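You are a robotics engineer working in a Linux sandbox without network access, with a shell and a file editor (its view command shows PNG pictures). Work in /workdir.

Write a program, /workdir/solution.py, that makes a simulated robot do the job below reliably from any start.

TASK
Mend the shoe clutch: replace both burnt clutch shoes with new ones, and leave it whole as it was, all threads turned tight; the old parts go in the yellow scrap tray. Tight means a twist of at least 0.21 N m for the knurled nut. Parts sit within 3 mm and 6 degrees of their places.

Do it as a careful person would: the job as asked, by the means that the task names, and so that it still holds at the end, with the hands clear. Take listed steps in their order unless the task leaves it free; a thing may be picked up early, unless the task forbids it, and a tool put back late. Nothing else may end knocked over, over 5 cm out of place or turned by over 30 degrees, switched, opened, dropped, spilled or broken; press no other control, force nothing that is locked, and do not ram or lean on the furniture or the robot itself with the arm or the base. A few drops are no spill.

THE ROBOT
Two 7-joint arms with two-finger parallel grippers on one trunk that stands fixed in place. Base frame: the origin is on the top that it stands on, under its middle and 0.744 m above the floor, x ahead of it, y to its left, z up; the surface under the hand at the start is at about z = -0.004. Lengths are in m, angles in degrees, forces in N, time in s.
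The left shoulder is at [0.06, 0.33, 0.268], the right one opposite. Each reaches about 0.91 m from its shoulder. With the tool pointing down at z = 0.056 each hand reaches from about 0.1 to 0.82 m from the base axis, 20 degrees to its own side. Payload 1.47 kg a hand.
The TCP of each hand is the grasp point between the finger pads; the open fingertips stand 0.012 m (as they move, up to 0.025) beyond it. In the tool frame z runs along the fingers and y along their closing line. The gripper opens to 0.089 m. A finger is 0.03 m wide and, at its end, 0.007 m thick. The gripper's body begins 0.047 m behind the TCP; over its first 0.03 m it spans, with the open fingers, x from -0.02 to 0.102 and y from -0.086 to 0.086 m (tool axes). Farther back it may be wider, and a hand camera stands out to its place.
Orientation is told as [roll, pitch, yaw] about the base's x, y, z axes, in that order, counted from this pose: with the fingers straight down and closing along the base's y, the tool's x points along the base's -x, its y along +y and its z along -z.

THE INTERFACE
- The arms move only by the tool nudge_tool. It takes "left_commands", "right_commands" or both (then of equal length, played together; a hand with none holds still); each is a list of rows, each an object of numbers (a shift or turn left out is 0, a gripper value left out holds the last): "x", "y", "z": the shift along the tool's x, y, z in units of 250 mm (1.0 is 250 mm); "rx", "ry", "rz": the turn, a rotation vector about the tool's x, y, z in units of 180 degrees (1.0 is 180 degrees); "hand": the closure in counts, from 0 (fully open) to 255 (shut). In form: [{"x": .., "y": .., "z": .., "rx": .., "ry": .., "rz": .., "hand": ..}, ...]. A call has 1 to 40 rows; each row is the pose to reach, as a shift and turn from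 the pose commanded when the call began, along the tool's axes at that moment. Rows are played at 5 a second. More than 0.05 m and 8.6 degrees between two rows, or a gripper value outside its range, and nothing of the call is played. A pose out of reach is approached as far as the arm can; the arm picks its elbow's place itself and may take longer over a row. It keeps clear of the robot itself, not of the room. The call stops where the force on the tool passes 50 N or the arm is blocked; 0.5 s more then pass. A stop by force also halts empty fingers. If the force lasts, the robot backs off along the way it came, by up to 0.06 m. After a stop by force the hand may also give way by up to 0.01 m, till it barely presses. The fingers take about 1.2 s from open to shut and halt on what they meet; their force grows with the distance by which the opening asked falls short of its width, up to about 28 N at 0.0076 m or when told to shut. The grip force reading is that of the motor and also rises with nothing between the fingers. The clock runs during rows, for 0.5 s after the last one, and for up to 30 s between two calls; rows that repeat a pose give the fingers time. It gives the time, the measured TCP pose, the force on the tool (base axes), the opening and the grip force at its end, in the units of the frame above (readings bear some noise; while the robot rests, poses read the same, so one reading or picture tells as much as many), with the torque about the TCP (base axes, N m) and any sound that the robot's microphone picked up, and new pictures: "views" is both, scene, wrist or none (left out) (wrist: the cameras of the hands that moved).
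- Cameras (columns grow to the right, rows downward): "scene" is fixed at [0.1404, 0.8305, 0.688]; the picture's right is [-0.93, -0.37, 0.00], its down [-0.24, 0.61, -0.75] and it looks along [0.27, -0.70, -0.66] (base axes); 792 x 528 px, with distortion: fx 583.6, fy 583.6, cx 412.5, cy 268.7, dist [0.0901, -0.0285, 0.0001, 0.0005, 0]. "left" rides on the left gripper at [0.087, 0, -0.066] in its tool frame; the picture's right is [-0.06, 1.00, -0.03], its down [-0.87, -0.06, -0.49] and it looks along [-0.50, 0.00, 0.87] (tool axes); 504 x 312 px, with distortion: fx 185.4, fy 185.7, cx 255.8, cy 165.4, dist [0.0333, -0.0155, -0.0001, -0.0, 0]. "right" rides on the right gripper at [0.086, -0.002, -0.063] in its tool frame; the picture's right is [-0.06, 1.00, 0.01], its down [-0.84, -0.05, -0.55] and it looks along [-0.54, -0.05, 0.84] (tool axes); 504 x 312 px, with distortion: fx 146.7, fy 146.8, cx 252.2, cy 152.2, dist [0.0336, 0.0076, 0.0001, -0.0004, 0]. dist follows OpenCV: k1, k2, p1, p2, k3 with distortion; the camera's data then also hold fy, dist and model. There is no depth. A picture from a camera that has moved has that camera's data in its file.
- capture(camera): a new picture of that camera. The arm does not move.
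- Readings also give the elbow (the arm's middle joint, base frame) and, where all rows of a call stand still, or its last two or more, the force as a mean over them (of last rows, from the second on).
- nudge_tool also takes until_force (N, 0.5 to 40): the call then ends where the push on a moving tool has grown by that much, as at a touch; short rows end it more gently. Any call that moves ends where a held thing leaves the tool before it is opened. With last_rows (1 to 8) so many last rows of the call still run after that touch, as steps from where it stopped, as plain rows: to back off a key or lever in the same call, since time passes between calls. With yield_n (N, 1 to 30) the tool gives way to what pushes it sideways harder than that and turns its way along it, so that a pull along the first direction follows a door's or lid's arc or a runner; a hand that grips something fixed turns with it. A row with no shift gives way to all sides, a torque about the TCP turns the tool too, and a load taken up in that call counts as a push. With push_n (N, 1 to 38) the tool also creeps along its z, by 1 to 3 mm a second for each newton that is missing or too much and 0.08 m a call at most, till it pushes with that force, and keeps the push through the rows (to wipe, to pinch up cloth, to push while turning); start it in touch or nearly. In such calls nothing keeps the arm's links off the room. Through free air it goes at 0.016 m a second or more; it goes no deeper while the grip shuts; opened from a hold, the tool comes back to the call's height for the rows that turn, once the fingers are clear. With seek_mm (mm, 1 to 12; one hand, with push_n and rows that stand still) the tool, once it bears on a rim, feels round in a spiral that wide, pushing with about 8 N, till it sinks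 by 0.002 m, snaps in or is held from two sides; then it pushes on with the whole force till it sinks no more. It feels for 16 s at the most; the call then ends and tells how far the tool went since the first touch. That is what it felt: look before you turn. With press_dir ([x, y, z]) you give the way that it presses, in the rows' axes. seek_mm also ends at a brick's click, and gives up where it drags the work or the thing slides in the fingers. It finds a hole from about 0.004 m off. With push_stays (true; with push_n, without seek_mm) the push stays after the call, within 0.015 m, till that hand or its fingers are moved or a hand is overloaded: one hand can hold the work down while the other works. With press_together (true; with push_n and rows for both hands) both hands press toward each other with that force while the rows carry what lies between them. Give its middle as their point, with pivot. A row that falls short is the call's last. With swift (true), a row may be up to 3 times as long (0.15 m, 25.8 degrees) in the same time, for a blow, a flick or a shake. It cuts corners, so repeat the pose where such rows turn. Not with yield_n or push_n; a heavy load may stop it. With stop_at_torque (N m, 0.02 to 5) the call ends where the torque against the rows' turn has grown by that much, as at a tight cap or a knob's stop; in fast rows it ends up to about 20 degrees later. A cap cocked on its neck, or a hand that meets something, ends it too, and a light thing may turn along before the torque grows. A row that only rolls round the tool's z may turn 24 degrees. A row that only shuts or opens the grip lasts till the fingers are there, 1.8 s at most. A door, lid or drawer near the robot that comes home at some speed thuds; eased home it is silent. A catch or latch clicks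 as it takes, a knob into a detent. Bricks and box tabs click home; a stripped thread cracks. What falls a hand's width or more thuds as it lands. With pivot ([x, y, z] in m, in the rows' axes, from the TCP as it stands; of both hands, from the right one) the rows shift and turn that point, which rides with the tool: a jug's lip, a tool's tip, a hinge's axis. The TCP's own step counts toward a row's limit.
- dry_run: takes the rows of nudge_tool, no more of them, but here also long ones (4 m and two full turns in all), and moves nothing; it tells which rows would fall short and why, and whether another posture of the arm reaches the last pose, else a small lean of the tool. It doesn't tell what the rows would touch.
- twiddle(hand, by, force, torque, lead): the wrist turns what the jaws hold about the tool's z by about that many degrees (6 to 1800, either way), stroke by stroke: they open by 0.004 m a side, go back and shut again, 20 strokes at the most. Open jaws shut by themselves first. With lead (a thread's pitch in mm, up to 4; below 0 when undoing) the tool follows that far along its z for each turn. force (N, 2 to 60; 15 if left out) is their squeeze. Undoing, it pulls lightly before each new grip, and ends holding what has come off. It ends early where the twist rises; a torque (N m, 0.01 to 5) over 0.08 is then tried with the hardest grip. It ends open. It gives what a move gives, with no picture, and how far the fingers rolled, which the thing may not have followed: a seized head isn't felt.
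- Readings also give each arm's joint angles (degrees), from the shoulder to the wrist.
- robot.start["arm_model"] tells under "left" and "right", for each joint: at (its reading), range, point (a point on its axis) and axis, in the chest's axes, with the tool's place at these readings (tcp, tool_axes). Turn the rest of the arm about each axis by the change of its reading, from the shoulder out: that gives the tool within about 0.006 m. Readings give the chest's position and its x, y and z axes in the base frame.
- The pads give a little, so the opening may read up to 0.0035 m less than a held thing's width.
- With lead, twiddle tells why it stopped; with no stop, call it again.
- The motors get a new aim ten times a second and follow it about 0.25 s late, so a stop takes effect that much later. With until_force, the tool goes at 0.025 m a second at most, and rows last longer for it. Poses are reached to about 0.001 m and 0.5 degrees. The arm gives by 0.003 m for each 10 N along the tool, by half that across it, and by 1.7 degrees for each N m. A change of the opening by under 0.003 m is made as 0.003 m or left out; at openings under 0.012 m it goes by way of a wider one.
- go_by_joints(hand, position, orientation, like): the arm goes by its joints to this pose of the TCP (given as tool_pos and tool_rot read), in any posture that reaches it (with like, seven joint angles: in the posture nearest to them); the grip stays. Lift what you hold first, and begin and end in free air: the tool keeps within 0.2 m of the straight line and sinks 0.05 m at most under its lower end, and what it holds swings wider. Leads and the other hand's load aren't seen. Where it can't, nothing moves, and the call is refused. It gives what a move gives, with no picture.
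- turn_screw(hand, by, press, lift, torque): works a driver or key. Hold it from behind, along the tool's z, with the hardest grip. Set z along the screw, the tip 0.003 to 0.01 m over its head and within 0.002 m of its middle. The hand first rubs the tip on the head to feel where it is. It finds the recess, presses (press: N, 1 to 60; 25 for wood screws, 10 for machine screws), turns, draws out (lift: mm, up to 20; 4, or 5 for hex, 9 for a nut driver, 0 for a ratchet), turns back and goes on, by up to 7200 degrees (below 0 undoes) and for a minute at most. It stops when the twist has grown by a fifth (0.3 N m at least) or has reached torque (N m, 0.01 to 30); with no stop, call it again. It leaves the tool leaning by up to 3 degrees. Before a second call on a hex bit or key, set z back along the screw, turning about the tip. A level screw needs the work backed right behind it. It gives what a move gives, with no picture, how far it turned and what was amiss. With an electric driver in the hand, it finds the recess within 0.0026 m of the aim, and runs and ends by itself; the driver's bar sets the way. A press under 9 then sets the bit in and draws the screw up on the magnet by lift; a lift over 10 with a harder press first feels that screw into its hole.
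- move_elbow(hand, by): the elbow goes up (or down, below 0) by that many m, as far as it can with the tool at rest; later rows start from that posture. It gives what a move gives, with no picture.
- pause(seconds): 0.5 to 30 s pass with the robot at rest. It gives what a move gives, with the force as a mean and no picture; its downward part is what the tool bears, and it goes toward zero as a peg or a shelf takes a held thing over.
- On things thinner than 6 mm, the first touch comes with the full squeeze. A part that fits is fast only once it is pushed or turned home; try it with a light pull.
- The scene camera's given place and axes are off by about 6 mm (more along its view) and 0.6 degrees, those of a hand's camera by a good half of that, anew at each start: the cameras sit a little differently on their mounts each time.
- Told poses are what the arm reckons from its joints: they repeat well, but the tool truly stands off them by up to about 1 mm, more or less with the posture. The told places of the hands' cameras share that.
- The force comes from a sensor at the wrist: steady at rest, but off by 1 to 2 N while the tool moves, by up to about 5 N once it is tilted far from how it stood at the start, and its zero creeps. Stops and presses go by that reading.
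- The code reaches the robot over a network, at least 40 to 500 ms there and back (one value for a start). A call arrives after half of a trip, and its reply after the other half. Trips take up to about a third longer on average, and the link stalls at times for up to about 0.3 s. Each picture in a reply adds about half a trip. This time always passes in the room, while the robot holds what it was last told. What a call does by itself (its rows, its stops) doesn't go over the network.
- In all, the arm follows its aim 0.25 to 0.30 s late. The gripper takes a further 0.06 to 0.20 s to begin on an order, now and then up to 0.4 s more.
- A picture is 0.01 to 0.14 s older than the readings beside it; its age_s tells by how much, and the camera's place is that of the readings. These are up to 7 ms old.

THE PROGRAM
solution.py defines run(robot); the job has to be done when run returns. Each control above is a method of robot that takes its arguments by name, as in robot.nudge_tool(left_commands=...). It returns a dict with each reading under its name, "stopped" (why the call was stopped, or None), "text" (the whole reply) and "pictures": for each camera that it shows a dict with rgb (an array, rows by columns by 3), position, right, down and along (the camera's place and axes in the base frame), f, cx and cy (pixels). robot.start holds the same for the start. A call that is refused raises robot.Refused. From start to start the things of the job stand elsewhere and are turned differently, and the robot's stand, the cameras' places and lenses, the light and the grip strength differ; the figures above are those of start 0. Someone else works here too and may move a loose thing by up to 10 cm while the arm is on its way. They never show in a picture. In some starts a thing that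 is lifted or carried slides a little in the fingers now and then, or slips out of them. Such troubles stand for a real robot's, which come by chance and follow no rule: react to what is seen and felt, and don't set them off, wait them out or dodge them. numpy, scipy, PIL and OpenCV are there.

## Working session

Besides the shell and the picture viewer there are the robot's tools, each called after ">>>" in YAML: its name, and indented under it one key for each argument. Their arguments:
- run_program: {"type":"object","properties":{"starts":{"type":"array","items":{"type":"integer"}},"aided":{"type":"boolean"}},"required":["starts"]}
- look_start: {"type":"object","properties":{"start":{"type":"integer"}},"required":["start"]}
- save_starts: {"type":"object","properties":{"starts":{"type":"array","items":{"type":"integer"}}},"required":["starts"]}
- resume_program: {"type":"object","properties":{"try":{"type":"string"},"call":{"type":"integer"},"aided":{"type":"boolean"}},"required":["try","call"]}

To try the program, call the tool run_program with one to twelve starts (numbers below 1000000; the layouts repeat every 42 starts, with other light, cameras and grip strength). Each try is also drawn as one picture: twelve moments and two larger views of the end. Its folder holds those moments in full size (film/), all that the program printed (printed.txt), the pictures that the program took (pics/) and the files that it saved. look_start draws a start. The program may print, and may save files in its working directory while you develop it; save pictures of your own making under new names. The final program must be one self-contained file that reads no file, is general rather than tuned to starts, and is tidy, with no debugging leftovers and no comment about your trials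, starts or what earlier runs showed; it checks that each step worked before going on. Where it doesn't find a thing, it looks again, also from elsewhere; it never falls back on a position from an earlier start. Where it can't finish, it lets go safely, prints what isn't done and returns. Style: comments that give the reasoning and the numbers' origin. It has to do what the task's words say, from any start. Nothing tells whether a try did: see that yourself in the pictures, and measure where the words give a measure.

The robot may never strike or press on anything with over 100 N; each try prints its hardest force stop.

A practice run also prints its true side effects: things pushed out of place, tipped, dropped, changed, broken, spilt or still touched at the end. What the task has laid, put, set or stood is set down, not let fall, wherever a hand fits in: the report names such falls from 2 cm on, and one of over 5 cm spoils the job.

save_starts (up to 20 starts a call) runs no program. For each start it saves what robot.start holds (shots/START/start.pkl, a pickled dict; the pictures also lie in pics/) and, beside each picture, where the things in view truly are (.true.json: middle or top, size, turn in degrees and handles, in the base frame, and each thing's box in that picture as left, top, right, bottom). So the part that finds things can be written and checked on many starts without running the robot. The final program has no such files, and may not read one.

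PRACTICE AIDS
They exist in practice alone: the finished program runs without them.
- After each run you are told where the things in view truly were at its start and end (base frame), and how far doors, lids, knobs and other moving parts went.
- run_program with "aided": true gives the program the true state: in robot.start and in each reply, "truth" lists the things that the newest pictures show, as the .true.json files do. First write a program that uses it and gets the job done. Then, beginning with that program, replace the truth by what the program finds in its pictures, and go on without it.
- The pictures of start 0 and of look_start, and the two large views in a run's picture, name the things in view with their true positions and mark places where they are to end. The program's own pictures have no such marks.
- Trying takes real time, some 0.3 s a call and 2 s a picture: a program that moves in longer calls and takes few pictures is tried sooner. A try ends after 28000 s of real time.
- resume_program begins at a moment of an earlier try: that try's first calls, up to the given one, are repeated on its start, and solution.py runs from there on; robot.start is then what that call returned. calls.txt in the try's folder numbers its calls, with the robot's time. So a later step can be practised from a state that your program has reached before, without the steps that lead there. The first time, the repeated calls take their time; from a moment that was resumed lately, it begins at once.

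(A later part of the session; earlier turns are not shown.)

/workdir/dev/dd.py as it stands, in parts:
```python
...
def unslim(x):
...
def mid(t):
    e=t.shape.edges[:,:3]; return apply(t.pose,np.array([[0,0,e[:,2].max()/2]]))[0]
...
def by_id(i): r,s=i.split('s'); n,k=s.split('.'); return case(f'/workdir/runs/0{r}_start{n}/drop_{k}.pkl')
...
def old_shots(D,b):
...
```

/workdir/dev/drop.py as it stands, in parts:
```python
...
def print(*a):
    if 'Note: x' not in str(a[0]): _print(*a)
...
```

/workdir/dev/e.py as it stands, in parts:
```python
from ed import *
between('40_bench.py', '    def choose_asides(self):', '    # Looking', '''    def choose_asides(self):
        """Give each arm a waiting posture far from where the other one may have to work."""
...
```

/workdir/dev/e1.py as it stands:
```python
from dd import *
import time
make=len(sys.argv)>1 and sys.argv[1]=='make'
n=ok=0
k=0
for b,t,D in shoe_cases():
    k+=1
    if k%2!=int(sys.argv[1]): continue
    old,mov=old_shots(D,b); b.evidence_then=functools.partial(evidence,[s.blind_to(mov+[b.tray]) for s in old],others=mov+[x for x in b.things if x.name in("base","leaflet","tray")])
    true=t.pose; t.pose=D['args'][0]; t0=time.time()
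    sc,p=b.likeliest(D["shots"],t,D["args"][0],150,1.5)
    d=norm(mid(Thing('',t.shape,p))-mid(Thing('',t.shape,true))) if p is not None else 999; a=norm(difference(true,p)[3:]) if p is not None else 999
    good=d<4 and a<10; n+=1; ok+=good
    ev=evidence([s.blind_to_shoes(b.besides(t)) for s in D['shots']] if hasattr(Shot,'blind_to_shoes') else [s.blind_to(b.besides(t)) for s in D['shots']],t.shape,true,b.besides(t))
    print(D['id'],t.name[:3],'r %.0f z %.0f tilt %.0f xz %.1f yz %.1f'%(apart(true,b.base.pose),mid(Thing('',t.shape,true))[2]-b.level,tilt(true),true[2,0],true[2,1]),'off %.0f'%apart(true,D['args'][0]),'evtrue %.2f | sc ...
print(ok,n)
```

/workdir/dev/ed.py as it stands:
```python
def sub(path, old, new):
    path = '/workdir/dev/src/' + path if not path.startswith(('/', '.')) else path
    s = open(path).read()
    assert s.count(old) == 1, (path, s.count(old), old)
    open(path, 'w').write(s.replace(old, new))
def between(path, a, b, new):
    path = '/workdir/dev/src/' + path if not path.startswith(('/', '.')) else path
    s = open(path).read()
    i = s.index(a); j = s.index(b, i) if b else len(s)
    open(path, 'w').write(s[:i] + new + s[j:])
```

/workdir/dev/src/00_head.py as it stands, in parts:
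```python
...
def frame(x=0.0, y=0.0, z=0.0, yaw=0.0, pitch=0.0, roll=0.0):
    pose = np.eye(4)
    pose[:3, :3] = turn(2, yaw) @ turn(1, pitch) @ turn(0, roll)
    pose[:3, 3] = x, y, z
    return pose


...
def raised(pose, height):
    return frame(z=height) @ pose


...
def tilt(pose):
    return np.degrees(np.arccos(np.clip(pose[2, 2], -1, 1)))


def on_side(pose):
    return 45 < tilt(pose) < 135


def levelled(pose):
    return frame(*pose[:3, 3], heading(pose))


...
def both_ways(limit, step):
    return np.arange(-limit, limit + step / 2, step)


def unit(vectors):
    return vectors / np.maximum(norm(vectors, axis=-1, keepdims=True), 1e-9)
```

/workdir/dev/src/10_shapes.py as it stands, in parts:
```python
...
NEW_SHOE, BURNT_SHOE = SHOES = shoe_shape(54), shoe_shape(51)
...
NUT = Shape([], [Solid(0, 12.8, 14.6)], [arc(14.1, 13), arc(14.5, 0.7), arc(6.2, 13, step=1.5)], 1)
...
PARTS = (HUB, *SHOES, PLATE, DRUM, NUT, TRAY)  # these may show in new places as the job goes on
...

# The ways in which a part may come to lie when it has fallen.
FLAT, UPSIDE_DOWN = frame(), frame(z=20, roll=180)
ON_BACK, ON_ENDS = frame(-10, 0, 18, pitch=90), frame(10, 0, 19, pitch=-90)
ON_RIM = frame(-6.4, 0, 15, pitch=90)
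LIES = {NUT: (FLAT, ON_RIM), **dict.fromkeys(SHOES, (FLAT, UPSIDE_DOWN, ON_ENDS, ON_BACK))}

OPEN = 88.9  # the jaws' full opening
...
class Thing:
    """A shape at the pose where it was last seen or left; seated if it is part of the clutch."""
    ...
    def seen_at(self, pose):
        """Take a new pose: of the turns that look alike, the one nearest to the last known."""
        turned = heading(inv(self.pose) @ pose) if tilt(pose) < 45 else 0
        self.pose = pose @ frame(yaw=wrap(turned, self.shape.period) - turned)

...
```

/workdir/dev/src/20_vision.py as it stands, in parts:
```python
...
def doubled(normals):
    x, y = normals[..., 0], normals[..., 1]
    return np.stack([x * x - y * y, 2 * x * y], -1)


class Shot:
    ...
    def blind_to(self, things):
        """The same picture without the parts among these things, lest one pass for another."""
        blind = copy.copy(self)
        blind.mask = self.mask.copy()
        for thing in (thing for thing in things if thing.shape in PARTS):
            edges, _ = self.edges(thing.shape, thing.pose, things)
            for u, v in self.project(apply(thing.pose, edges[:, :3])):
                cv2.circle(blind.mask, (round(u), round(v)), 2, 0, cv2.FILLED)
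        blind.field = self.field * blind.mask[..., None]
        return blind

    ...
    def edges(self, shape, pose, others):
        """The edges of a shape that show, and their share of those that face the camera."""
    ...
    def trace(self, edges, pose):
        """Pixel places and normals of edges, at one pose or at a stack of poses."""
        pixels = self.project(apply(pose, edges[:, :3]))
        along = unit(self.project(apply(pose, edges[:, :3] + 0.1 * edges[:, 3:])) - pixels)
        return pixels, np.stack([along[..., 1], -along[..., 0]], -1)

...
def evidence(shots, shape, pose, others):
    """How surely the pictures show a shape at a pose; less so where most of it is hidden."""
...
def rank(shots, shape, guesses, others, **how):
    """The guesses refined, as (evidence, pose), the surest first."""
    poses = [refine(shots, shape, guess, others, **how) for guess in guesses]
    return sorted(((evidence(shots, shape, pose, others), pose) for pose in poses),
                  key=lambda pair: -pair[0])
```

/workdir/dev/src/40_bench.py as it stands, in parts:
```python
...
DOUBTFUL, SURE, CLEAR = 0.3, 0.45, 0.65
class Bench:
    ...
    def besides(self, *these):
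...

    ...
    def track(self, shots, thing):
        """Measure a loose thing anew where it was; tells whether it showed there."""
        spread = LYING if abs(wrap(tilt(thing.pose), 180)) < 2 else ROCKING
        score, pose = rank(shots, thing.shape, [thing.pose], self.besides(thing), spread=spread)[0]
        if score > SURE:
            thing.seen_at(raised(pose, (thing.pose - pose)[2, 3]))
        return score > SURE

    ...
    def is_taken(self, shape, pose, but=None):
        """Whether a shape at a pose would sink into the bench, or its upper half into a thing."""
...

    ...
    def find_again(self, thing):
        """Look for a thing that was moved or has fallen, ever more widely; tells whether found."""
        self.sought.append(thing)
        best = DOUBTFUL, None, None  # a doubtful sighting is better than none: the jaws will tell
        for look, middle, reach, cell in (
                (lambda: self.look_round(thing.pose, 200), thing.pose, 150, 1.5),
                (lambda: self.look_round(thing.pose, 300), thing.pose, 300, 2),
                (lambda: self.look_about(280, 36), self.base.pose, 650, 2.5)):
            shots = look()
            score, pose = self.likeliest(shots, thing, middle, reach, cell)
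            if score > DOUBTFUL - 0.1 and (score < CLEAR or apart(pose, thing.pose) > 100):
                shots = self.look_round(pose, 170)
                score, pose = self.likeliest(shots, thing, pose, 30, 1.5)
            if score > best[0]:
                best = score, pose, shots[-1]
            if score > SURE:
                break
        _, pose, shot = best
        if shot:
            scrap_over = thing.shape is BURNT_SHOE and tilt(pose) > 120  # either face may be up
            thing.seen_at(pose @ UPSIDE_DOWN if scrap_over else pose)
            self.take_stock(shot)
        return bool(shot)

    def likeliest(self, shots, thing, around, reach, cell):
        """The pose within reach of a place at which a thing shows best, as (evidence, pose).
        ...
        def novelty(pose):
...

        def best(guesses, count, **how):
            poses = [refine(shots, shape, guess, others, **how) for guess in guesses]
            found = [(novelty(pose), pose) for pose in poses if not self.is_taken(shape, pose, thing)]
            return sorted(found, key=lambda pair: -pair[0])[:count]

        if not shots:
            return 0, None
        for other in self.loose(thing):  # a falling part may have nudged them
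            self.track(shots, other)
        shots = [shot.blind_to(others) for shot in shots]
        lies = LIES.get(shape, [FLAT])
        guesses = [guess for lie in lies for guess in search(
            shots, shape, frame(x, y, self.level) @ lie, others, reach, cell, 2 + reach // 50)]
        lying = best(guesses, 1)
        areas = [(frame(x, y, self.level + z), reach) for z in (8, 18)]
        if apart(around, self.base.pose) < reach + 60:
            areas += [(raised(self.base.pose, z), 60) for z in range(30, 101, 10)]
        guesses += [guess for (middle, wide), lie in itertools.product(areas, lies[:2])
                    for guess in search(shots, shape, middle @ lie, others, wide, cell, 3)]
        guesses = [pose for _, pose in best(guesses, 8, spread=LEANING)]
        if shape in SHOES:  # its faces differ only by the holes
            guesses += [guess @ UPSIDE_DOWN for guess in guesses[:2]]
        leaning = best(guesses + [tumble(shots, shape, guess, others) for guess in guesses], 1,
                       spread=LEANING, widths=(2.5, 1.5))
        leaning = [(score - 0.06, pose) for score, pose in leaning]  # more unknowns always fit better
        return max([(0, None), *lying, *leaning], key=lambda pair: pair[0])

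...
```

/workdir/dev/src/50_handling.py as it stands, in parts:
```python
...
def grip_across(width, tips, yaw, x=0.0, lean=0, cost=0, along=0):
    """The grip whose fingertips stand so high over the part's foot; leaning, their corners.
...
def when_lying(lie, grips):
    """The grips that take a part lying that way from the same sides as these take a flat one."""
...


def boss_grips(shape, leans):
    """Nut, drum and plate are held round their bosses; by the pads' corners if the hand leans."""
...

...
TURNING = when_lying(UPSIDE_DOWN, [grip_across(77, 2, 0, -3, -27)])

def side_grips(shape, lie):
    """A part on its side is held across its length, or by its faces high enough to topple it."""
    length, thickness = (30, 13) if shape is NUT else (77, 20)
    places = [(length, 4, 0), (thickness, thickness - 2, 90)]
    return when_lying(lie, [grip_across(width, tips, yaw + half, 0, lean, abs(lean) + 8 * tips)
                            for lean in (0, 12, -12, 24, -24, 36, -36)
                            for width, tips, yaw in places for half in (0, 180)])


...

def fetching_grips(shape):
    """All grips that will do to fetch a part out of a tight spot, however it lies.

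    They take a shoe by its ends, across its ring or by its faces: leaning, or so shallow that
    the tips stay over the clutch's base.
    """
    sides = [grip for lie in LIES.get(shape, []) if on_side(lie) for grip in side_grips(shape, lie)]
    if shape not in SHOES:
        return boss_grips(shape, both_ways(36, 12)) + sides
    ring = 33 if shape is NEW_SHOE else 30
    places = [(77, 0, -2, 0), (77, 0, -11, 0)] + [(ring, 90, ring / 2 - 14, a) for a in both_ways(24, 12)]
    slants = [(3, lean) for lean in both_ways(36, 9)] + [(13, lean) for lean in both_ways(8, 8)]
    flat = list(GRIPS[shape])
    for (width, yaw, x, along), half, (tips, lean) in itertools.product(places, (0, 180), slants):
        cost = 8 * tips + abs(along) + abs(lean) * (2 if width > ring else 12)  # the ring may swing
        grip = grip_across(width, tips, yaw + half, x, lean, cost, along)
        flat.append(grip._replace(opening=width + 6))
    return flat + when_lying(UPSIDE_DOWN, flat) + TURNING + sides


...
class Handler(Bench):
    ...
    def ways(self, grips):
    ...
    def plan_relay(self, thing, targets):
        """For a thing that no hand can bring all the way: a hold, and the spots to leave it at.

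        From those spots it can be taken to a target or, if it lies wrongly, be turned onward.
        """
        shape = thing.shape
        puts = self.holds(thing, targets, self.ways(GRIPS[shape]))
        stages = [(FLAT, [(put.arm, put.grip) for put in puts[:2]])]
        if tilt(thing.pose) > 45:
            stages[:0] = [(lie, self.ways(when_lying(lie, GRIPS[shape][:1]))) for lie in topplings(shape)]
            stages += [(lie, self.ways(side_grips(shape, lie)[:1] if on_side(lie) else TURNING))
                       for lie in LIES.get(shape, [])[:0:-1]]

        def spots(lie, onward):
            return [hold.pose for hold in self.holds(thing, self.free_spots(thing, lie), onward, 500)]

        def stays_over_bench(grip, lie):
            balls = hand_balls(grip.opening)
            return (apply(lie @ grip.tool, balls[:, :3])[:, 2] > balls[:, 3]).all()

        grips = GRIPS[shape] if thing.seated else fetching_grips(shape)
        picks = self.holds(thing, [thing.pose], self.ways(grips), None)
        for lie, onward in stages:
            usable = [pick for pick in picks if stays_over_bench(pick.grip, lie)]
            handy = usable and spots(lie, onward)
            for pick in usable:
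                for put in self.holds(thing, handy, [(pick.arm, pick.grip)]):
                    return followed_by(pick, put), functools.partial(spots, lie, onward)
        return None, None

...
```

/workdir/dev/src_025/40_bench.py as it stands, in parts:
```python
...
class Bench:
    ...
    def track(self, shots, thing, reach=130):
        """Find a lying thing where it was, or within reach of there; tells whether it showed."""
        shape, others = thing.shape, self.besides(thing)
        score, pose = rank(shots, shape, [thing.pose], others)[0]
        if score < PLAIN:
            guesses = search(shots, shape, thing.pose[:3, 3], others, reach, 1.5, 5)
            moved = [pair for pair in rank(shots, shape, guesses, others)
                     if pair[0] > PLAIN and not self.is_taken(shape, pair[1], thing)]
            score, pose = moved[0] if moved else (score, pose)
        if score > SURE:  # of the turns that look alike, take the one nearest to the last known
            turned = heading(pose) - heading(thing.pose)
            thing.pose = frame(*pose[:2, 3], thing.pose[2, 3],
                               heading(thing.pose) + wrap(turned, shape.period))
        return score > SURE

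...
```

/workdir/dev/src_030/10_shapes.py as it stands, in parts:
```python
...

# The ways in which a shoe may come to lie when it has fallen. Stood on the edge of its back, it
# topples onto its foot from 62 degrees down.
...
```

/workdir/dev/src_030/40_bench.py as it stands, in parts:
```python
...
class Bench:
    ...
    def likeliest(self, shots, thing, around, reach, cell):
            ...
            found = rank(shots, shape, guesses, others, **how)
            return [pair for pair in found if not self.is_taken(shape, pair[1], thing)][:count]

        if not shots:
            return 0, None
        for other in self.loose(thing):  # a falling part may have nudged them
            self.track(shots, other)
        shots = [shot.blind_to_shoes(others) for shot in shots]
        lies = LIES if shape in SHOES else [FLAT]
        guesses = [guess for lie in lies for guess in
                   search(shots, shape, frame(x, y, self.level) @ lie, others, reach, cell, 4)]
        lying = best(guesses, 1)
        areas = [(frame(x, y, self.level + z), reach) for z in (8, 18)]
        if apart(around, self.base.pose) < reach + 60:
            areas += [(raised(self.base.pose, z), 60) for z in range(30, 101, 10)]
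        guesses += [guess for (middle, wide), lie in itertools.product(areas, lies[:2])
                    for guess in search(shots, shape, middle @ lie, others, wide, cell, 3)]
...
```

```bash
cd /workdir/dev && cp -r src src_031 && (OMP_NUM_THREADS=1 python3 e1.py 0 > /tmp/e1a0.txt 2>&1 & OMP_NUM_THREADS=1 python3 e1.py 1 > /tmp/e1a1.txt 2>&1 & sleep 5; python3 - <<'P'
from ed import *
sub('40_bench.py','''        score, pose = rank(shots, thing.shape, [thing.pose], self.besides(thing), spread=spread)[0]
        if score > SURE:
            thing.seen_at(raised(pose, (thing.pose - pose)[2, 3]))
''','''        shape, others = thing.shape, self.besides(thing)
        score, pose = rank(shots, shape, [thing.pose], others, spread=spread)[0]
        if score > SURE:
            thing.seen_at(raised(pose, (thing.pose - pose)[2, 3]))
            # A shoe's faces differ only by the holes, which make up a sixth of its edges.
            if shape is NEW_SHOE and evidence(shots, shape, pose @ UPSIDE_DOWN, others) > score + 0.05:
                thing.pose = thing.pose @ UPSIDE_DOWN
''')
sub('40_bench.py','''        if shape in SHOES:  # its faces differ only by the holes
''','''        if shape in SHOES:
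''')
sub('40_bench.py','''        best = DOUBTFUL, None, None  # a doubtful sighting is better than none: the jaws will tell
''','''        # A doubtful sighting is worth a few tries, since the jaws will tell.
        best = DOUBTFUL if self.sought.count(thing) < 4 else SURE, None, None
''')
between('20_vision.py','''        blind = copy.copy(self)''','''        blind.field = ''','''        blind, known = copy.copy(self), np.zeros_like(self.field)
        for thing in (thing for thing in things if thing.shape in PARTS):
            pixels, normals = self.trace(self.edges(thing.shape, thing.pose, things)[0], thing.pose)
            for (u, v), direction in zip(pixels, doubled(normals)):
                cv2.circle(known, (round(u), round(v)), 2, direction.tolist(), cv2.FILLED)
        blind.mask = np.float32((unit(self.field) * known).sum(2) < 0.3)  # crossing edges stay
''')
P
wait); tail -n1 /tmp/e1a?.txt; grep -h BAD /tmp/e1a?.txt
```

```text
==> /tmp/e1a0.txt <==
14 19

==> /tmp/e1a1.txt <==
15 19
27s1.03 bur r 206 z 17 tilt 91 xz 1.0 yz -0.3 off 31 evtrue 0.37 | score 0.28 d 9 a 178 BAD 24s
27s24.03 bur r 194 z 10 tilt 175 xz -0.0 yz -0.1 off 163 evtrue 0.67 | score 0.45 d 269 a 126 BAD 25s
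27s25.00 bur r 161 z 17 tilt 93 xz -1.0 yz 0.2 off 104 evtrue 0.47 | score 0.43 d 3 a 13 BAD 25s
27s3.01 bur r 96 z 19 tilt 20 xz 0.2 yz -0.3 off 72 evtrue 0.45 | score 0.47 d 11 a 20 BAD 24s
27s7.03 new r 133 z 20 tilt 89 xz 0.9 yz 0.3 off 59 evtrue 0.72 | score 0.59 d 2 a 162 BAD 26s
27s24.00 bur r 195 z 10 tilt 176 xz -0.0 yz -0.1 off 166 evtrue 0.46 | score 0.33 d 40 a 117 BAD 24s
27s24.05 bur r 319 z 19 tilt 90 xz 1.0 yz -0.0 off 68 evtrue 0.58 | score 0.59 d 0 a 180 BAD 15s
27s27.00 bur r 142 z 19 tilt 90 xz 1.0 yz 0.0 off 61 evtrue 0.57 | score 0.46 d 0 a 179 BAD 26s
27s3.12 new r 193 z 20 tilt 89 xz -1.0 yz -0.2 off 138 evtrue 0.65 | score 0.53 d 2 a 175 BAD 25s
```

```bash
cd /workdir/dev && (OMP_NUM_THREADS=1 python3 e1.py 0 > /tmp/e1b0.txt 2>&1 & OMP_NUM_THREADS=1 python3 e1.py 1 > /tmp/e1b1.txt 2>&1 & wait); tail -n1 /tmp/e1b?.txt; grep -h BAD /tmp/e1b?.txt
```

```text
==> /tmp/e1b0.txt <==
14 19

==> /tmp/e1b1.txt <==
15 19
27s1.03 bur r 206 z 17 tilt 91 xz 1.0 yz -0.3 off 31 evtrue 0.41 | score 0.33 d 9 a 178 BAD 24s
27s24.03 bur r 194 z 10 tilt 175 xz -0.0 yz -0.1 off 163 evtrue 0.67 | score 0.43 d 270 a 126 BAD 22s
27s25.00 bur r 161 z 17 tilt 93 xz -1.0 yz 0.2 off 104 evtrue 0.47 | score 0.43 d 3 a 13 BAD 22s
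27s3.01 bur r 96 z 19 tilt 20 xz 0.2 yz -0.3 off 72 evtrue 0.60 | score 0.57 d 11 a 20 BAD 23s
27s7.03 new r 133 z 20 tilt 89 xz 0.9 yz 0.3 off 59 evtrue 0.72 | score 0.63 d 3 a 177 BAD 25s
27s24.00 bur r 195 z 10 tilt 176 xz -0.0 yz -0.1 off 166 evtrue 0.46 | score 0.33 d 40 a 117 BAD 23s
27s24.05 bur r 319 z 19 tilt 90 xz 1.0 yz -0.0 off 68 evtrue 0.58 | score 0.59 d 0 a 180 BAD 14s
27s27.00 bur r 142 z 19 tilt 90 xz 1.0 yz 0.0 off 61 evtrue 0.57 | score 0.46 d 0 a 179 BAD 23s
27s3.12 new r 193 z 20 tilt 89 xz -1.0 yz -0.2 off 138 evtrue 0.65 | score 0.53 d 2 a 175 BAD 25s
```

```bash
cd /workdir/dev && cat > e12.py <<'P'
"""nut searches offline"""
from dd import *
for i in sys.argv[1:]:
    b,t,D=by_id(i); x=D['loose'][0]; c=np.array(x['centre'])*1000
    old,mov=old_shots(D,b); b.evidence_then=functools.partial(evidence,[s.blind_to(mov+[b.tray]) for s in old],others=mov+[x for x in b.things if x.name in("base","leaflet","tray")])
    for r,a in D['rounds'][:4]:
        sc,p=b.likeliest([unslim(y) for y in r],t,*a)
        print(i,a[1],'off %.0f'%norm(c[:2]-a[0][:2,3]),'%.2f'%sc,p is not None and (round(norm(mid(Thing('',NUT,p))-c)),round(tilt(p)),round(p[2,3]-b.level)))
P
OMP_NUM_THREADS=1 python3 e12.py 31s0.00 31s1.05 31s5.00 31s9.13
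```

```text
31s0.00 150 off 11 0.43 (1, 3, 20)
31s0.00 30 off 117 0.39 (142, 86, 15)
31s0.00 300 off 11 0.44 (132, 97, 33)
31s0.00 30 off 135 0.41 (148, 86, 15)
31s1.05 150 off 246 0.25 (232, 87, 80)
31s1.05 30 off 225 0.18 (228, 90, 15)
31s1.05 300 off 246 0.45 (80, 90, 15)
31s1.05 30 off 80 0.55 (88, 50, 35)
31s5.00 150 off 56 0.29 (106, 111, 36)
31s5.00 30 off 105 0.34 (144, 89, 17)
31s5.00 300 off 56 0.31 (101, 78, 18)
31s5.00 30 off 5 0.33 (34, 85, 24)
31s9.13 150 off 581 0.41 (363, 56, 26)
31s9.13 30 off 366 0.49 (329, 84, 45)
31s9.13 300 off 581 0.64 (596, 90, 15)
31s9.13 30 off 602 0.58 (583, 81, 24)
```

```bash
cd /workdir/dev && python3 - <<'P'
from ed import *
sub('10_shapes.py','''ON_RIM = frame(-6.4, 0, 15, pitch=90)
LIES = {NUT: (FLAT, ON_RIM), **dict.fromkeys(SHOES, (FLAT, UPSIDE_DOWN, ON_ENDS, ON_BACK))}
''','''LIES = (FLAT, UPSIDE_DOWN, ON_ENDS, ON_BACK)
''')
sub('10_shapes.py','# The ways in which a part may come to lie','# The ways in which a shoe may come to lie')
sub('40_bench.py','lies = LIES.get(shape, [FLAT])','lies = LIES if shape in SHOES else [FLAT]')
between('50_handling.py','def side_grips','def fetching_grips','''def side_grips(lie):
    """A shoe on its side is held by its ends, or by its faces high enough to topple it."""
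    return when_lying(lie, [grip_across(width, tips, yaw + half, 0, lean, abs(lean) + 8 * tips)
                            for lean in (0, 12, -12, 24, -24, 36, -36)
                            for width, tips, yaw in ((77, 4, 0), (20, 18, 90)) for half in (0, 180)])


def topplings(shape):
    """Stood on an edge of its foot, a shoe topples onto that foot from 62 degrees down."""
    return [frame(x, pitch=50 * np.sign(x)) @ frame(-x) for x in np.percentile(shape.edges[:, 0], [0, 100])]


''')
sub('50_handling.py','''    sides = [grip for lie in LIES.get(shape, []) if on_side(lie) for grip in side_grips(shape, lie)]
    if shape not in SHOES:
        return boss_grips(shape, both_ways(36, 12)) + sides
''','''    if shape not in SHOES:
        return boss_grips(shape, both_ways(36, 12))
''')
sub('50_handling.py','+ TURNING + sides','+ TURNING + side_grips(ON_ENDS) + side_grips(ON_BACK)')
sub('50_handling.py','''        if tilt(thing.pose) > 45:
''','''        if shape in SHOES and tilt(thing.pose) > 45:
''')
sub('50_handling.py','''            stages += [(lie, self.ways(side_grips(shape, lie)[:1] if on_side(lie) else TURNING))
                       for lie in LIES.get(shape, [])[:0:-1]]
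''','''            stages += [(lie, self.ways(side_grips(lie)[:1])) for lie in (ON_BACK, ON_ENDS)]
            stages += [(UPSIDE_DOWN, self.ways(TURNING))]
''')
between('00_head.py','def on_side','def levelled','')
P
grep -n "on_side\|ON_RIM\|LIES" src/*.py; OMP_NUM_THREADS=1 python3 e12.py 31s0.00 31s1.05 31s5.00 31s9.13; ls ../runs/031_start7/drop_* | wc -l; grep -h -E "likeliest nut|FOUND.*nut" ../runs/031_start7/notes.txt | cut -c1-120 | head
```

```text
src/10_shapes.py:209:LIES = (FLAT, UPSIDE_DOWN, ON_ENDS, ON_BACK)
src/40_bench.py:247:        lies = LIES if shape in SHOES else [FLAT]
31s0.00 150 off 11 0.43 (1, 3, 20)
31s0.00 30 off 117 0.10 (94, 5, 18)
31s0.00 300 off 11 0.33 (1, 1, 20)
31s0.00 30 off 135 0.23 (152, 11, 95)
31s1.05 150 off 246 0.20 (339, 34, 12)
31s1.05 30 off 225 0.15 (200, 0, 0)
31s1.05 300 off 246 0.29 (5, 25, 13)
31s1.05 30 off 80 0.48 (74, 50, 20)
31s5.00 150 off 56 0.21 (8, 24, 15)
31s5.00 30 off 105 0.19 (158, 20, 90)
31s5.00 300 off 56 0.26 (10, 0, 0)
31s5.00 30 off 5 0.32 (31, 27, 41)
31s9.13 150 off 581 0.39 (362, 58, 23)
31s9.13 30 off 366 0.38 (365, 44, 34)
31s9.13 300 off 581 0.49 (645, 0, 0)
31s9.13 30 off 602 0.56 (573, 90, 27)
26
[123] t=278.6 likeliest nut 150 0.68 [340.34 188.9   -1.84] tilt 28
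[123] t=278.6 FOUND 0 nut True 1 z 7 tilt 28 xz -0.4 cpu 6 | true-est [ 0.19  0.13 -3.08] yaw -0.1 tilt 151
[313] t=757.1 likeliest nut 150 0.27 [297.78 102.12  60.14] tilt 3
[317] t=770.0 likeliest nut 30 0.25 [315.75  48.34  82.24] tilt 96
[321] t=781.2 likeliest nut 300 0.44 [249.1   72.17  41.29] tilt 74
[325] t=796.9 likeliest nut 30 0.54 [360.2   35.87  95.88] tilt 95
[325] t=796.9 FOUND 5 nut True 4 z 105 tilt 95 xz -0.9 cpu 23 | true-est [-1364.64  -928.18  -835.64] yaw -0.4 tilt 90
[339] t=827.5 likeliest nut 150 0.31 [259.38  48.73  25.  ] tilt 83
[343] t=840.6 likeliest nut 30 0.39 [249.38  46.13  17.53] tilt 87
[347] t=853.2 likeliest nut 300 0.36 [259.33  -3.86  11.75] tilt 100
```

```bash
cd /workdir/dev && python3 - <<'P'
from ed import *
sub('40_bench.py','''            found = [(novelty(pose), pose) for pose in poses if not self.is_taken(shape, pose, thing)]
''','''            found = [(novelty(pose), pose) for pose in poses
                     if (shape in SHOES or tilt(pose) < 40) and not self.is_taken(shape, pose, thing)]
''')
P
OMP_NUM_THREADS=1 python3 e12.py 31s0.00 31s1.05 31s5.00 31s9.13 31s7.00; cd .. && dev/build.sh dev/rec.py; cat dev/odd.py
```

```text
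31s0.00 150 off 11 0.43 (1, 3, 20)
31s0.00 30 off 117 0.10 (94, 5, 18)
31s0.00 300 off 11 0.33 (1, 1, 20)
31s0.00 30 off 135 0.23 (152, 11, 95)
31s1.05 150 off 246 0.20 (339, 34, 12)
31s1.05 30 off 225 0.15 (200, 0, 0)
31s1.05 300 off 246 0.29 (5, 25, 13)
31s1.05 30 off 80 0.21 (103, 36, 14)
31s5.00 150 off 56 0.21 (8, 24, 15)
31s5.00 30 off 105 0.19 (158, 20, 90)
31s5.00 300 off 56 0.26 (10, 0, 0)
31s5.00 30 off 5 0.32 (31, 27, 41)
31s9.13 150 off 581 0.23 (608, 0, 0)
31s9.13 30 off 366 0.21 (358, 0, 0)
31s9.13 300 off 581 0.49 (645, 0, 0)
31s9.13 30 off 602 0.12 (608, 0, 0)
31s7.00 150 off 38 0.68 (0, 28, 7)
2162 lines
"""what was out of the ordinary in runs"""
import sys, re, glob, numpy as np
def vec(s): return np.array([float(x) for x in s.split()])
for d in sorted(set(x for a in sys.argv[1:] for x in glob.glob('/workdir/runs/'+a))):
    print('==', d.split('/')[-1])
    for l in open(d+'/notes.txt'):
        l = re.sub(r' +', ' ', l.strip()).replace('[ ', '[').replace(' ]', ']'); v = [vec(x) for x in re.findall(r'\[([-\d. e]+)\]', l)][1:]
        odd = False
        if ' in hand ' in l: odd = np.abs(v[0][:3]).max() > 1.6 or np.abs(v[0][3:]).max() > 2.6 or float(re.search(r'ev ([-\d.]+)', l)[1]) < .55 or (len(v) > 1 and np.abs(v[1][:2]).max() > 2.6)
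        elif ' track ' in l: odd = 'True' in l and (np.abs(v[0][:2]).max() > 4 or abs(v[0][3]) > 4 or (len(v) > 1 and np.abs(v[1][:2]).max() > 4))
        elif ' realign ' in l: odd = np.abs(v[0]).max() > 1.5
        elif ' lower ' in l: odd = 'False' in l or abs(v[0][2]) > 1.7
        elif ' play ' in l: odd = 'seek' in l or np.abs(v[1]).max() > 11
        elif 'reached' in l: odd = 'False' in l
        elif 'REACH' in l or 'BROUGHT' in l or 'torque grew' in l: pass
        else: odd = True
        if odd: print('  ', l[:190])
```

>>> run_program:
  starts: [1025,1026,1027,1028,1029,1030,1031,1032,1033,1034,1035,1036]
  aided: true

```text
start 1025: the program ran to its end; ended at 910 s after 408 calls; force stops 0; side effects: none; picture: runs/032_start1025/film.png
truly, at the start (base frame, m): side plate middle [0.223, 0.27, 0.051], turned -79.0 degrees; clutch drum middle [0.224, 0.27, 0.05], turned -79.0 degrees; relined clutch shoe middle [0.306, 0.129, 0.001], turned -8.0 degrees; relined clutch shoe middle [0.075, 0.182, 0.001], turned 14.0 degrees; relined clutch shoe middle [0.189, 0.264, 0.035], turned -169.0 degrees; knurled nut middle [0.224, 0.27, 0.08], turned -79.0 degrees; burnt clutch shoe middle [0.245, 0.245, 0.035], turned -49.0 degrees; burnt clutch shoe middle [0.235, 0.302, 0.035], turned 71.0 degrees; yellow scrap tray top [0.152, 0.539, -0.005], turned -96.0 degrees; leaflet middle [0.47, 0.367, 0.123], turned -92.0 degrees; wheel hood middle [0.312, -0.153, 0.063], turned -124.0 degrees; yellow scrap tray middle [0.152, 0.539, 0.005], turned -96.0 degrees
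truly, at the end (base frame, m): side plate middle [0.224, 0.27, 0.051], turned -80.0 degrees; clutch drum middle [0.224, 0.27, 0.05], turned -80.0 degrees; relined clutch shoe middle [0.235, 0.304, 0.035], turned 70.0 degrees; relined clutch shoe middle [0.246, 0.244, 0.035], turned -50.0 degrees; relined clutch shoe middle [0.189, 0.264, 0.035], turned -169.0 degrees; knurled nut middle [0.224, 0.27, 0.08], turned 3.0 degrees; burnt clutch shoe middle [0.175, 0.536, 0.005], turned -6.0 degrees; burnt clutch shoe middle [0.126, 0.542, 0.005], turned -5.0 degrees; leaflet middle [0.47, 0.367, 0.123], turned -92.0 degrees; yellow scrap tray middle [0.152, 0.539, 0.005], turned -96.0 degrees; tool rest middle [0.301, -0.279, 0.03], turned -124.0 degrees; wheel hood middle [0.312, -0.153, 0.063], turned -124.0 degrees; peg holder middle [0.332, -0.234, 0.008], turned -124.0 degrees
The nut took 0.35 N m.
The clutch is mended.

start 1026: the program ran to its end; ended at 860 s after 351 calls; force stops 0; side effects: none; picture: runs/032_start1026/film.png
truly, at the start (base frame, m): side plate middle [0.258, 0.198, 0.059], turned -80.0 degrees; clutch drum middle [0.259, 0.199, 0.057], turned -80.0 degrees; relined clutch shoe middle [0.314, 0.021, 0.008], turned -41.0 degrees; relined clutch shoe middle [0.151, -0.108, 0.008], turned 179.0 degrees; knurled nut middle [0.259, 0.199, 0.088], turned -80.0 degrees; burnt clutch shoe middle [0.28, 0.173, 0.042], turned -50.0 degrees; burnt clutch shoe middle [0.27, 0.23, 0.042], turned 70.0 degrees; yellow scrap tray top [0.178, 0.478, 0.002], turned -68.0 degrees; leaflet middle [0.549, 0.228, 0.131], turned -67.0 degrees; yellow scrap tray middle [0.178, 0.478, 0.012], turned -68.0 degrees; wheel hood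 middle [0.319, -0.283, 0.07], turned -70.0 degrees
truly, at the end (base frame, m): side plate middle [0.259, 0.199, 0.059], turned -81.0 degrees; clutch drum middle [0.259, 0.199, 0.057], turned -81.0 degrees; relined clutch shoe middle [0.271, 0.232, 0.042], turned 69.0 degrees; relined clutch shoe middle [0.224, 0.193, 0.042], turned -170.0 degrees; knurled nut middle [0.259, 0.199, 0.088], turned 53.0 degrees; burnt clutch shoe middle [0.198, 0.488, 0.012], turned 23.0 degrees; burnt clutch shoe middle [0.154, 0.468, 0.012], turned 22.0 degrees; yellow scrap tray top [0.178, 0.478, 0.002], turned -68.0 degrees; leaflet middle [0.549, 0.228, 0.131], turned -67.0 degrees; wheel hood middle [0.319, -0.283, 0.07], turned -70.0 degrees; yellow scrap tray middle [0.178, 0.478, 0.012], turned -68.0 degrees; tool rest middle [0.414, -0.366, 0.038], turned -70.0 degrees; peg holder middle [0.395, -0.314, 0.015], turned -70.0 degrees
The nut took 0.35 N m.
The clutch is mended.

start 1027: the program ran to its end; ended at 904 s after 381 calls; force stops 0; side effects: none; picture: runs/032_start1027/film.png
truly, at the start (base frame, m): side plate middle [0.293, 0.172, 0.051], turned -102.0 degrees; clutch drum middle [0.294, 0.172, 0.05], turned -102.0 degrees; relined clutch shoe middle [0.105, 0.131, 0.001], turned 31.0 degrees; relined clutch shoe middle [0.32, 0.0, 0.001], turned -165.0 degrees; relined clutch shoe middle [0.259, 0.179, 0.035], turned 168.0 degrees; knurled nut middle [0.294, 0.172, 0.08], turned -102.0 degrees; burnt clutch shoe middle [0.316, 0.197, 0.035], turned 48.0 degrees; yellow scrap tray top [0.343, 0.454, -0.005], turned -93.0 degrees; leaflet middle [0.59, 0.221, 0.123], turned -115.0 degrees; yellow scrap tray middle [0.343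, 0.454, 0.005], turned -93.0 degrees
truly, at the end (base frame, m): side plate middle [0.293, 0.172, 0.051], turned -103.0 degrees; clutch drum middle [0.293, 0.172, 0.05], turned -110.0 degrees; relined clutch shoe middle [0.317, 0.198, 0.035], turned 48.0 degrees; relined clutch shoe middle [0.304, 0.139, 0.035], turned -73.0 degrees; knurled nut middle [0.294, 0.172, 0.08], turned -18.0 degrees; burnt clutch shoe middle [0.369, 0.453, 0.005], turned 177.0 degrees; burnt clutch shoe middle [0.319, 0.456, 0.005], turned 177.0 degrees; yellow scrap tray top [0.343, 0.454, -0.005], turned -93.0 degrees; yellow scrap tray middle [0.343, 0.454, 0.005], turned -93.0 degrees; leaflet middle [0.59, 0.221, 0.123], turned -115.0 degrees; wheel hood middle [0.199, -0.254, 0.062], turned -91.0 degrees
The nut took 0.30 N m.
Stopped: the drum is not seen in its place. Not done: check the work.

start 1028: the program ran to its end; ended at 817 s after 355 calls; force stops 0; side effects: none; picture: runs/032_start1028/film.png
truly, at the start (base frame, m): side plate middle [0.282, 0.144, 0.058], turned -145.0 degrees; clutch drum middle [0.283, 0.144, 0.057], turned -145.0 degrees; relined clutch shoe middle [0.157, 0.089, 0.008], turned -51.0 degrees; relined clutch shoe middle [0.212, -0.016, 0.008], turned 37.0 degrees; relined clutch shoe middle [0.263, 0.172, 0.042], turned 125.0 degrees; knurled nut middle [0.283, 0.144, 0.087], turned -145.0 degrees; yellow scrap tray top [0.506, 0.324, 0.002], turned -163.0 degrees; leaflet middle [0.549, -0.007, 0.13], turned -154.0 degrees; yellow scrap tray middle [0.506, 0.324, 0.012], turned -163.0 degrees
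truly, at the end (base frame, m): side plate middle [0.283, 0.144, 0.058], turned -146.0 degrees; clutch drum middle [0.283, 0.144, 0.057], turned -146.0 degrees; relined clutch shoe middle [0.268, 0.112, 0.042], turned -116.0 degrees; relined clutch shoe middle [0.318, 0.146, 0.042], turned 5.0 degrees; relined clutch shoe middle [0.263, 0.172, 0.042], turned 125.0 degrees; knurled nut middle [0.283, 0.144, 0.087], turned 25.0 degrees; burnt clutch shoe middle [0.498, 0.351, 0.012], turned -73.0 degrees; burnt clutch shoe middle [0.514, 0.3, 0.012], turned 107.0 degrees; yellow scrap tray top [0.506, 0.324, 0.002], turned -163.0 degrees; leaflet middle [0.549, -0.007, 0.13], turned -154.0 degrees; yellow scrap tray middle [0.506, 0.324, 0.012], turned -163.0 degrees
The nut took 0.35 N m.
The clutch is mended.

start 1029: the program ran to its end; ended at 3539 s after 1209 calls; force stops 0; side effects: none; picture: runs/032_start1029/film.png
truly, at the start (base frame, m): side plate middle [0.215, 0.168, 0.06], turned -93.0 degrees; clutch drum middle [0.215, 0.168, 0.059], turned -93.0 degrees; relined clutch shoe middle [0.127, -0.034, 0.01], turned 168.0 degrees; relined clutch shoe middle [0.211, -0.041, 0.01], turned -100.0 degrees; knurled nut middle [0.215, 0.168, 0.089], turned -93.0 degrees; burnt clutch shoe middle [0.23, 0.138, 0.044], turned -63.0 degrees; yellow scrap tray top [0.209, 0.486, 0.004], turned -108.0 degrees; leaflet middle [0.497, 0.083, 0.132], turned -78.0 degrees; yellow scrap tray middle [0.209, 0.486, 0.014], turned -108.0 degrees; wheel hood middle [0.235, -0.248, 0.071], turned -119.0 degrees
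truly, at the end (base frame, m): side plate middle [0.214, 0.167, 0.067], turned -80.0 degrees; clutch drum middle [0.215, 0.168, 0.065], turned -94.0 degrees; knurled nut middle [0.215, 0.168, 0.097], turned 109.0 degrees; burnt clutch shoe middle [0.184, 0.494, 0.014], turned -18.0 degrees; burnt clutch shoe middle [0.231, 0.48, 0.014], turned -20.0 degrees; yellow scrap tray top [0.209, 0.486, 0.004], turned -108.0 degrees; yellow scrap tray middle [0.209, 0.486, 0.014], turned -108.0 degrees; leaflet middle [0.497, 0.083, 0.132], turned -78.0 degrees
Note: the side plate slipped out of the fingers; looking for it.
Note: the burnt shoe slipped out of the fingers; looking for it.
Stopped: the nut is not to be seen. Not done: tighten the nut, check the work.

start 1030: the program ran to its end; ended at 807 s after 385 calls; force stops 0; side effects: none; picture: runs/032_start1030/film.png
truly, at the start (base frame, m): side plate middle [0.324, 0.208, 0.055], turned -103.0 degrees; clutch drum middle [0.325, 0.209, 0.054], turned -103.0 degrees; relined clutch shoe middle [0.271, 0.12, 0.005], turned 52.0 degrees; relined clutch shoe middle [0.312, -0.063, 0.005], turned -29.0 degrees; knurled nut middle [0.325, 0.209, 0.084], turned -103.0 degrees; burnt clutch shoe middle [0.348, 0.233, 0.039], turned 47.0 degrees; yellow scrap tray top [0.371, 0.476, -0.001], turned -118.0 degrees; leaflet middle [0.523, 0.032, 0.127], turned -99.0 degrees; yellow scrap tray middle [0.371, 0.476, 0.009], turned -118.0 degrees; wheel hood middle [0.223, -0.27, 0.066], turned -75.0 degrees
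truly, at the end (base frame, m): side plate middle [0.325, 0.209, 0.055], turned -103.0 degrees; clutch drum middle [0.325, 0.209, 0.054], turned -102.0 degrees; relined clutch shoe middle [0.335, 0.176, 0.039], turned -73.0 degrees; relined clutch shoe middle [0.291, 0.216, 0.039], turned 167.0 degrees; knurled nut middle [0.325, 0.209, 0.084], turned -26.0 degrees; burnt clutch shoe middle [0.39, 0.467, 0.009], turned -28.0 degrees; burnt clutch shoe middle [0.347, 0.488, 0.009], turned -28.0 degrees; yellow scrap tray top [0.371, 0.476, -0.001], turned -118.0 degrees; leaflet middle [0.523, 0.032, 0.127], turned -99.0 degrees; yellow scrap tray middle [0.371, 0.476, 0.009], turned -118.0 degrees; tool rest middle [0.311, -0.36, 0.034], turned -75.0 degrees; wheel hood middle [0.223, -0.27, 0.066], turned -75.0 degrees; peg holder middle [0.296, -0.307, 0.012], turned -75.0 degrees; leaflet middle [0.447, -0.691, 0.127], turned -103.0 degrees
The nut took 0.37 N m.
The clutch is mended.

start 1031: the program ran to its end; ended at 897 s after 417 calls; force stops 0; side effects: none; picture: runs/032_start1031/film.png
truly, at the start (base frame, m): side plate middle [0.2, 0.264, 0.054], turned -125.0 degrees; clutch drum middle [0.201, 0.264, 0.052], turned -125.0 degrees; relined clutch shoe middle [0.16, 0.43, 0.003], turned 113.0 degrees; relined clutch shoe middle [-0.021, 0.118, 0.003], turned 33.0 degrees; knurled nut middle [0.201, 0.264, 0.083], turned -125.0 degrees; burnt clutch shoe middle [0.198, 0.23, 0.037], turned -95.0 degrees; yellow scrap tray top [0.352, 0.516, -0.003], turned -107.0 degrees; leaflet middle [0.39, 0.103, 0.126], turned -109.0 degrees; yellow scrap tray middle [0.352, 0.516, 0.007], turned -107.0 degrees
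truly, at the end (base frame, m): side plate middle [0.2, 0.264, 0.054], turned -125.0 degrees; clutch drum middle [0.201, 0.264, 0.052], turned -125.0 degrees; relined clutch shoe middle [0.233, 0.278, 0.037], turned 24.0 degrees; relined clutch shoe middle [0.198, 0.229, 0.037], turned -94.0 degrees; relined clutch shoe middle [0.172, 0.284, 0.037], turned 145.0 degrees; knurled nut middle [0.201, 0.264, 0.083], turned 13.0 degrees; burnt clutch shoe middle [0.325, 0.524, 0.007], turned -17.0 degrees; burnt clutch shoe middle [0.374, 0.508, 0.007], turned -17.0 degrees; yellow scrap tray top [0.352, 0.516, -0.003], turned -107.0 degrees; leaflet middle [0.39, 0.103, 0.126], turned -109.0 degrees; yellow scrap tray middle [0.352, 0.516, 0.007], turned -107.0 degrees; wheel hood middle [-0.085, -0.076, 0.065], turned -120.0 degrees
Note: the drum slipped out of the fingers; looking for it.
The nut took 0.33 N m.
Stopped: the nut is not seen in its place. Not done: check the work.

start 1032: the program ran to its end; ended at 613 s after 292 calls; force stops 0; side effects: none; picture: runs/032_start1032/film.png
truly, at the start (base frame, m): side plate middle [0.269, 0.125, 0.056], turned -95.0 degrees; clutch drum middle [0.269, 0.125, 0.055], turned -95.0 degrees; relined clutch shoe middle [0.243, 0.013, 0.006], turned 7.0 degrees; relined clutch shoe middle [0.168, 0.204, 0.006], turned 0.0 degrees; knurled nut middle [0.269, 0.125, 0.085], turned -95.0 degrees; burnt clutch shoe middle [0.289, 0.153, 0.04], turned 55.0 degrees; yellow scrap tray top [0.287, 0.443, 0.0], turned -109.0 degrees; yellow scrap tray middle [0.287, 0.443, 0.01], turned -109.0 degrees; leaflet middle [0.51, 0.205, 0.129], turned -106.0 degrees; wheel hood middle [0.228, -0.303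, 0.068], turned -45.0 degrees
truly, at the end (base frame, m): side plate middle [0.269, 0.125, 0.056], turned -95.0 degrees; clutch drum middle [0.269, 0.125, 0.055], turned -95.0 degrees; relined clutch shoe middle [0.284, 0.094, 0.04], turned -65.0 degrees; knurled nut middle [0.331, 0.262, 0.002], turned 25.0 degrees; burnt clutch shoe middle [0.264, 0.451, 0.01], turned -18.0 degrees; burnt clutch shoe middle [0.309, 0.436, 0.01], turned 161.0 degrees; yellow scrap tray top [0.287, 0.443, 0.0], turned -109.0 degrees; leaflet middle [0.51, 0.205, 0.129], turned -106.0 degrees; yellow scrap tray middle [0.287, 0.443, 0.01], turned -109.0 degrees; tool rest middle [0.349, -0.337, 0.035], turned -45.0 degrees; wheel hood middle [0.228, -0.303, 0.068], turned -45.0 degrees; peg holder middle [0.31, -0.298, 0.013], turned -45.0 degrees
Stopped: the right arm was stopped on its way: stopped (left hand): the held thing left the tool; the commanded pose is now the measured one. Not done: tighten the nut, check the work.

start 1033: the program ran to its end; ended at 920 s after 385 calls; force stops 0; side effects: none; picture: runs/032_start1033/film.png
truly, at the start (base frame, m): side plate middle [0.306, 0.116, 0.052], turned -102.0 degrees; clutch drum middle [0.306, 0.116, 0.051], turned -102.0 degrees; relined clutch shoe middle [0.221, 0.163, 0.001], turned 31.0 degrees; relined clutch shoe middle [0.359, -0.041, 0.001], turned -47.0 degrees; relined clutch shoe middle [0.272, 0.124, 0.035], turned 168.0 degrees; knurled nut middle [0.306, 0.116, 0.081], turned -102.0 degrees; burnt clutch shoe middle [0.317, 0.084, 0.035], turned -72.0 degrees; burnt clutch shoe middle [0.329, 0.141, 0.035], turned 48.0 degrees; yellow scrap tray top [0.337, 0.427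, -0.005], turned -109.0 degrees; leaflet middle [0.568, -0.028, 0.124], turned -95.0 degrees; yellow scrap tray middle [0.337, 0.427, 0.005], turned -109.0 degrees
truly, at the end (base frame, m): side plate middle [0.306, 0.117, 0.052], turned -102.0 degrees; clutch drum middle [0.306, 0.117, 0.051], turned -102.0 degrees; relined clutch shoe middle [0.317, 0.084, 0.035], turned -72.0 degrees; relined clutch shoe middle [0.33, 0.143, 0.035], turned 47.0 degrees; relined clutch shoe middle [0.272, 0.124, 0.035], turned 168.0 degrees; knurled nut middle [0.306, 0.116, 0.081], turned -12.0 degrees; burnt clutch shoe middle [0.315, 0.437, 0.005], turned -18.0 degrees; burnt clutch shoe middle [0.361, 0.42, 0.005], turned 161.0 degrees; yellow scrap tray top [0.337, 0.427, -0.005], turned -109.0 degrees; yellow scrap tray middle [0.337, 0.427, 0.005], turned -109.0 degrees; leaflet middle [0.568, -0.028, 0.124], turned -95.0 degrees
The nut took 0.37 N m.
The clutch is mended.

start 1034: the program ran to its end; ended at 887 s after 399 calls; force stops 0; side effects: none; picture: runs/032_start1034/film.png
truly, at the start (base frame, m): side plate middle [0.233, 0.153, 0.059], turned -81.0 degrees; clutch drum middle [0.233, 0.154, 0.058], turned -81.0 degrees; relined clutch shoe middle [0.336, 0.056, 0.008], turned 12.0 degrees; relined clutch shoe middle [0.136, 0.079, 0.008], turned 92.0 degrees; knurled nut middle [0.233, 0.154, 0.088], turned -81.0 degrees; burnt clutch shoe middle [0.254, 0.128, 0.042], turned -51.0 degrees; burnt clutch shoe middle [0.245, 0.185, 0.042], turned 69.0 degrees; leaflet middle [0.489, 0.097, 0.131], turned -71.0 degrees; wheel hood middle [0.299, -0.242, 0.07], turned -58.0 degrees; yellow scrap tray middle [0.196,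 0.429, 0.012], turned -62.0 degrees; tool rest middle [0.41, -0.302, 0.038], turned -58.0 degrees; peg holder middle [0.38, -0.256, 0.015], turned -58.0 degrees
truly, at the end (base frame, m): side plate middle [0.233, 0.154, 0.059], turned -81.0 degrees; clutch drum middle [0.233, 0.154, 0.058], turned -81.0 degrees; relined clutch shoe middle [0.246, 0.187, 0.042], turned 69.0 degrees; relined clutch shoe middle [0.256, 0.127, 0.042], turned -51.0 degrees; relined clutch shoe middle [0.199, 0.149, 0.042], turned -171.0 degrees; knurled nut middle [0.233, 0.154, 0.088], turned 21.0 degrees; burnt clutch shoe middle [0.216, 0.442, 0.012], turned 28.0 degrees; burnt clutch shoe middle [0.172, 0.417, 0.012], turned 29.0 degrees; yellow scrap tray top [0.196, 0.43, 0.002], turned -62.0 degrees; leaflet middle [0.489, 0.097, 0.131], turned -71.0 degrees; yellow scrap tray middle [0.196, 0.43, 0.012], turned -62.0 degrees; tool rest middle [0.41, -0.302, 0.038], turned -58.0 degrees; wheel hood middle [0.299, -0.242, 0.07], turned -58.0 degrees; peg holder middle [0.38, -0.256, 0.015], turned -58.0 degrees
Note: the drum slipped out of the fingers; looking for it.
Note: the drum slipped out of the fingers; looking for it.
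Note: the side plate slipped out of the fingers; looking for it.
The nut took 0.38 N m.
The clutch is mended.

start 1035: the program ran to its end; ended at 1032 s after 408 calls; force stops 0; side effects: none; picture: runs/032_start1035/film.png
truly, at the start (base frame, m): side plate middle [0.216, 0.298, 0.055], turned -82.0 degrees; clutch drum middle [0.216, 0.299, 0.054], turned -82.0 degrees; relined clutch shoe middle [0.148, 0.09, 0.005], turned -46.0 degrees; relined clutch shoe middle [0.319, 0.164, 0.005], turned -31.0 degrees; relined clutch shoe middle [0.182, 0.294, 0.039], turned -172.0 degrees; knurled nut middle [0.216, 0.299, 0.084], turned -82.0 degrees; burnt clutch shoe middle [0.237, 0.272, 0.039], turned -52.0 degrees; yellow scrap tray top [0.139, 0.584, -0.001], turned -68.0 degrees; wheel hood middle [0.291, -0.103, 0.066], turned -133.0 degrees; leaflet middle [0.503, 0.361, 0.127], turned -68.0 degrees; yellow scrap tray middle [0.139, 0.584, 0.009], turned -68.0 degrees; tool rest middle [0.26, -0.226, 0.034], turned -133.0 degrees; peg holder middle [0.297, -0.185, 0.012], turned -133.0 degrees
truly, at the end (base frame, m): side plate middle [0.216, 0.298, 0.055], turned -83.0 degrees; clutch drum middle [0.217, 0.298, 0.054], turned -86.0 degrees; relined clutch shoe middle [0.23, 0.331, 0.039], turned 68.0 degrees; relined clutch shoe middle [0.182, 0.294, 0.039], turned -172.0 degrees; knurled nut middle [0.216, 0.299, 0.084], turned -32.0 degrees; burnt clutch shoe middle [0.113, 0.573, 0.009], turned 22.0 degrees; burnt clutch shoe middle [0.161, 0.594, 0.009], turned 22.0 degrees; yellow scrap tray top [0.139, 0.584, -0.001], turned -68.0 degrees; leaflet middle [0.503, 0.361, 0.127], turned -68.0 degrees; yellow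 scrap tray middle [0.139, 0.584, 0.009], turned -68.0 degrees; wheel hood middle [0.291, -0.103, 0.066], turned -133.0 degrees
The nut took 0.29 N m.
The clutch is mended.

start 1036: the simulator could not run this start; take another
```

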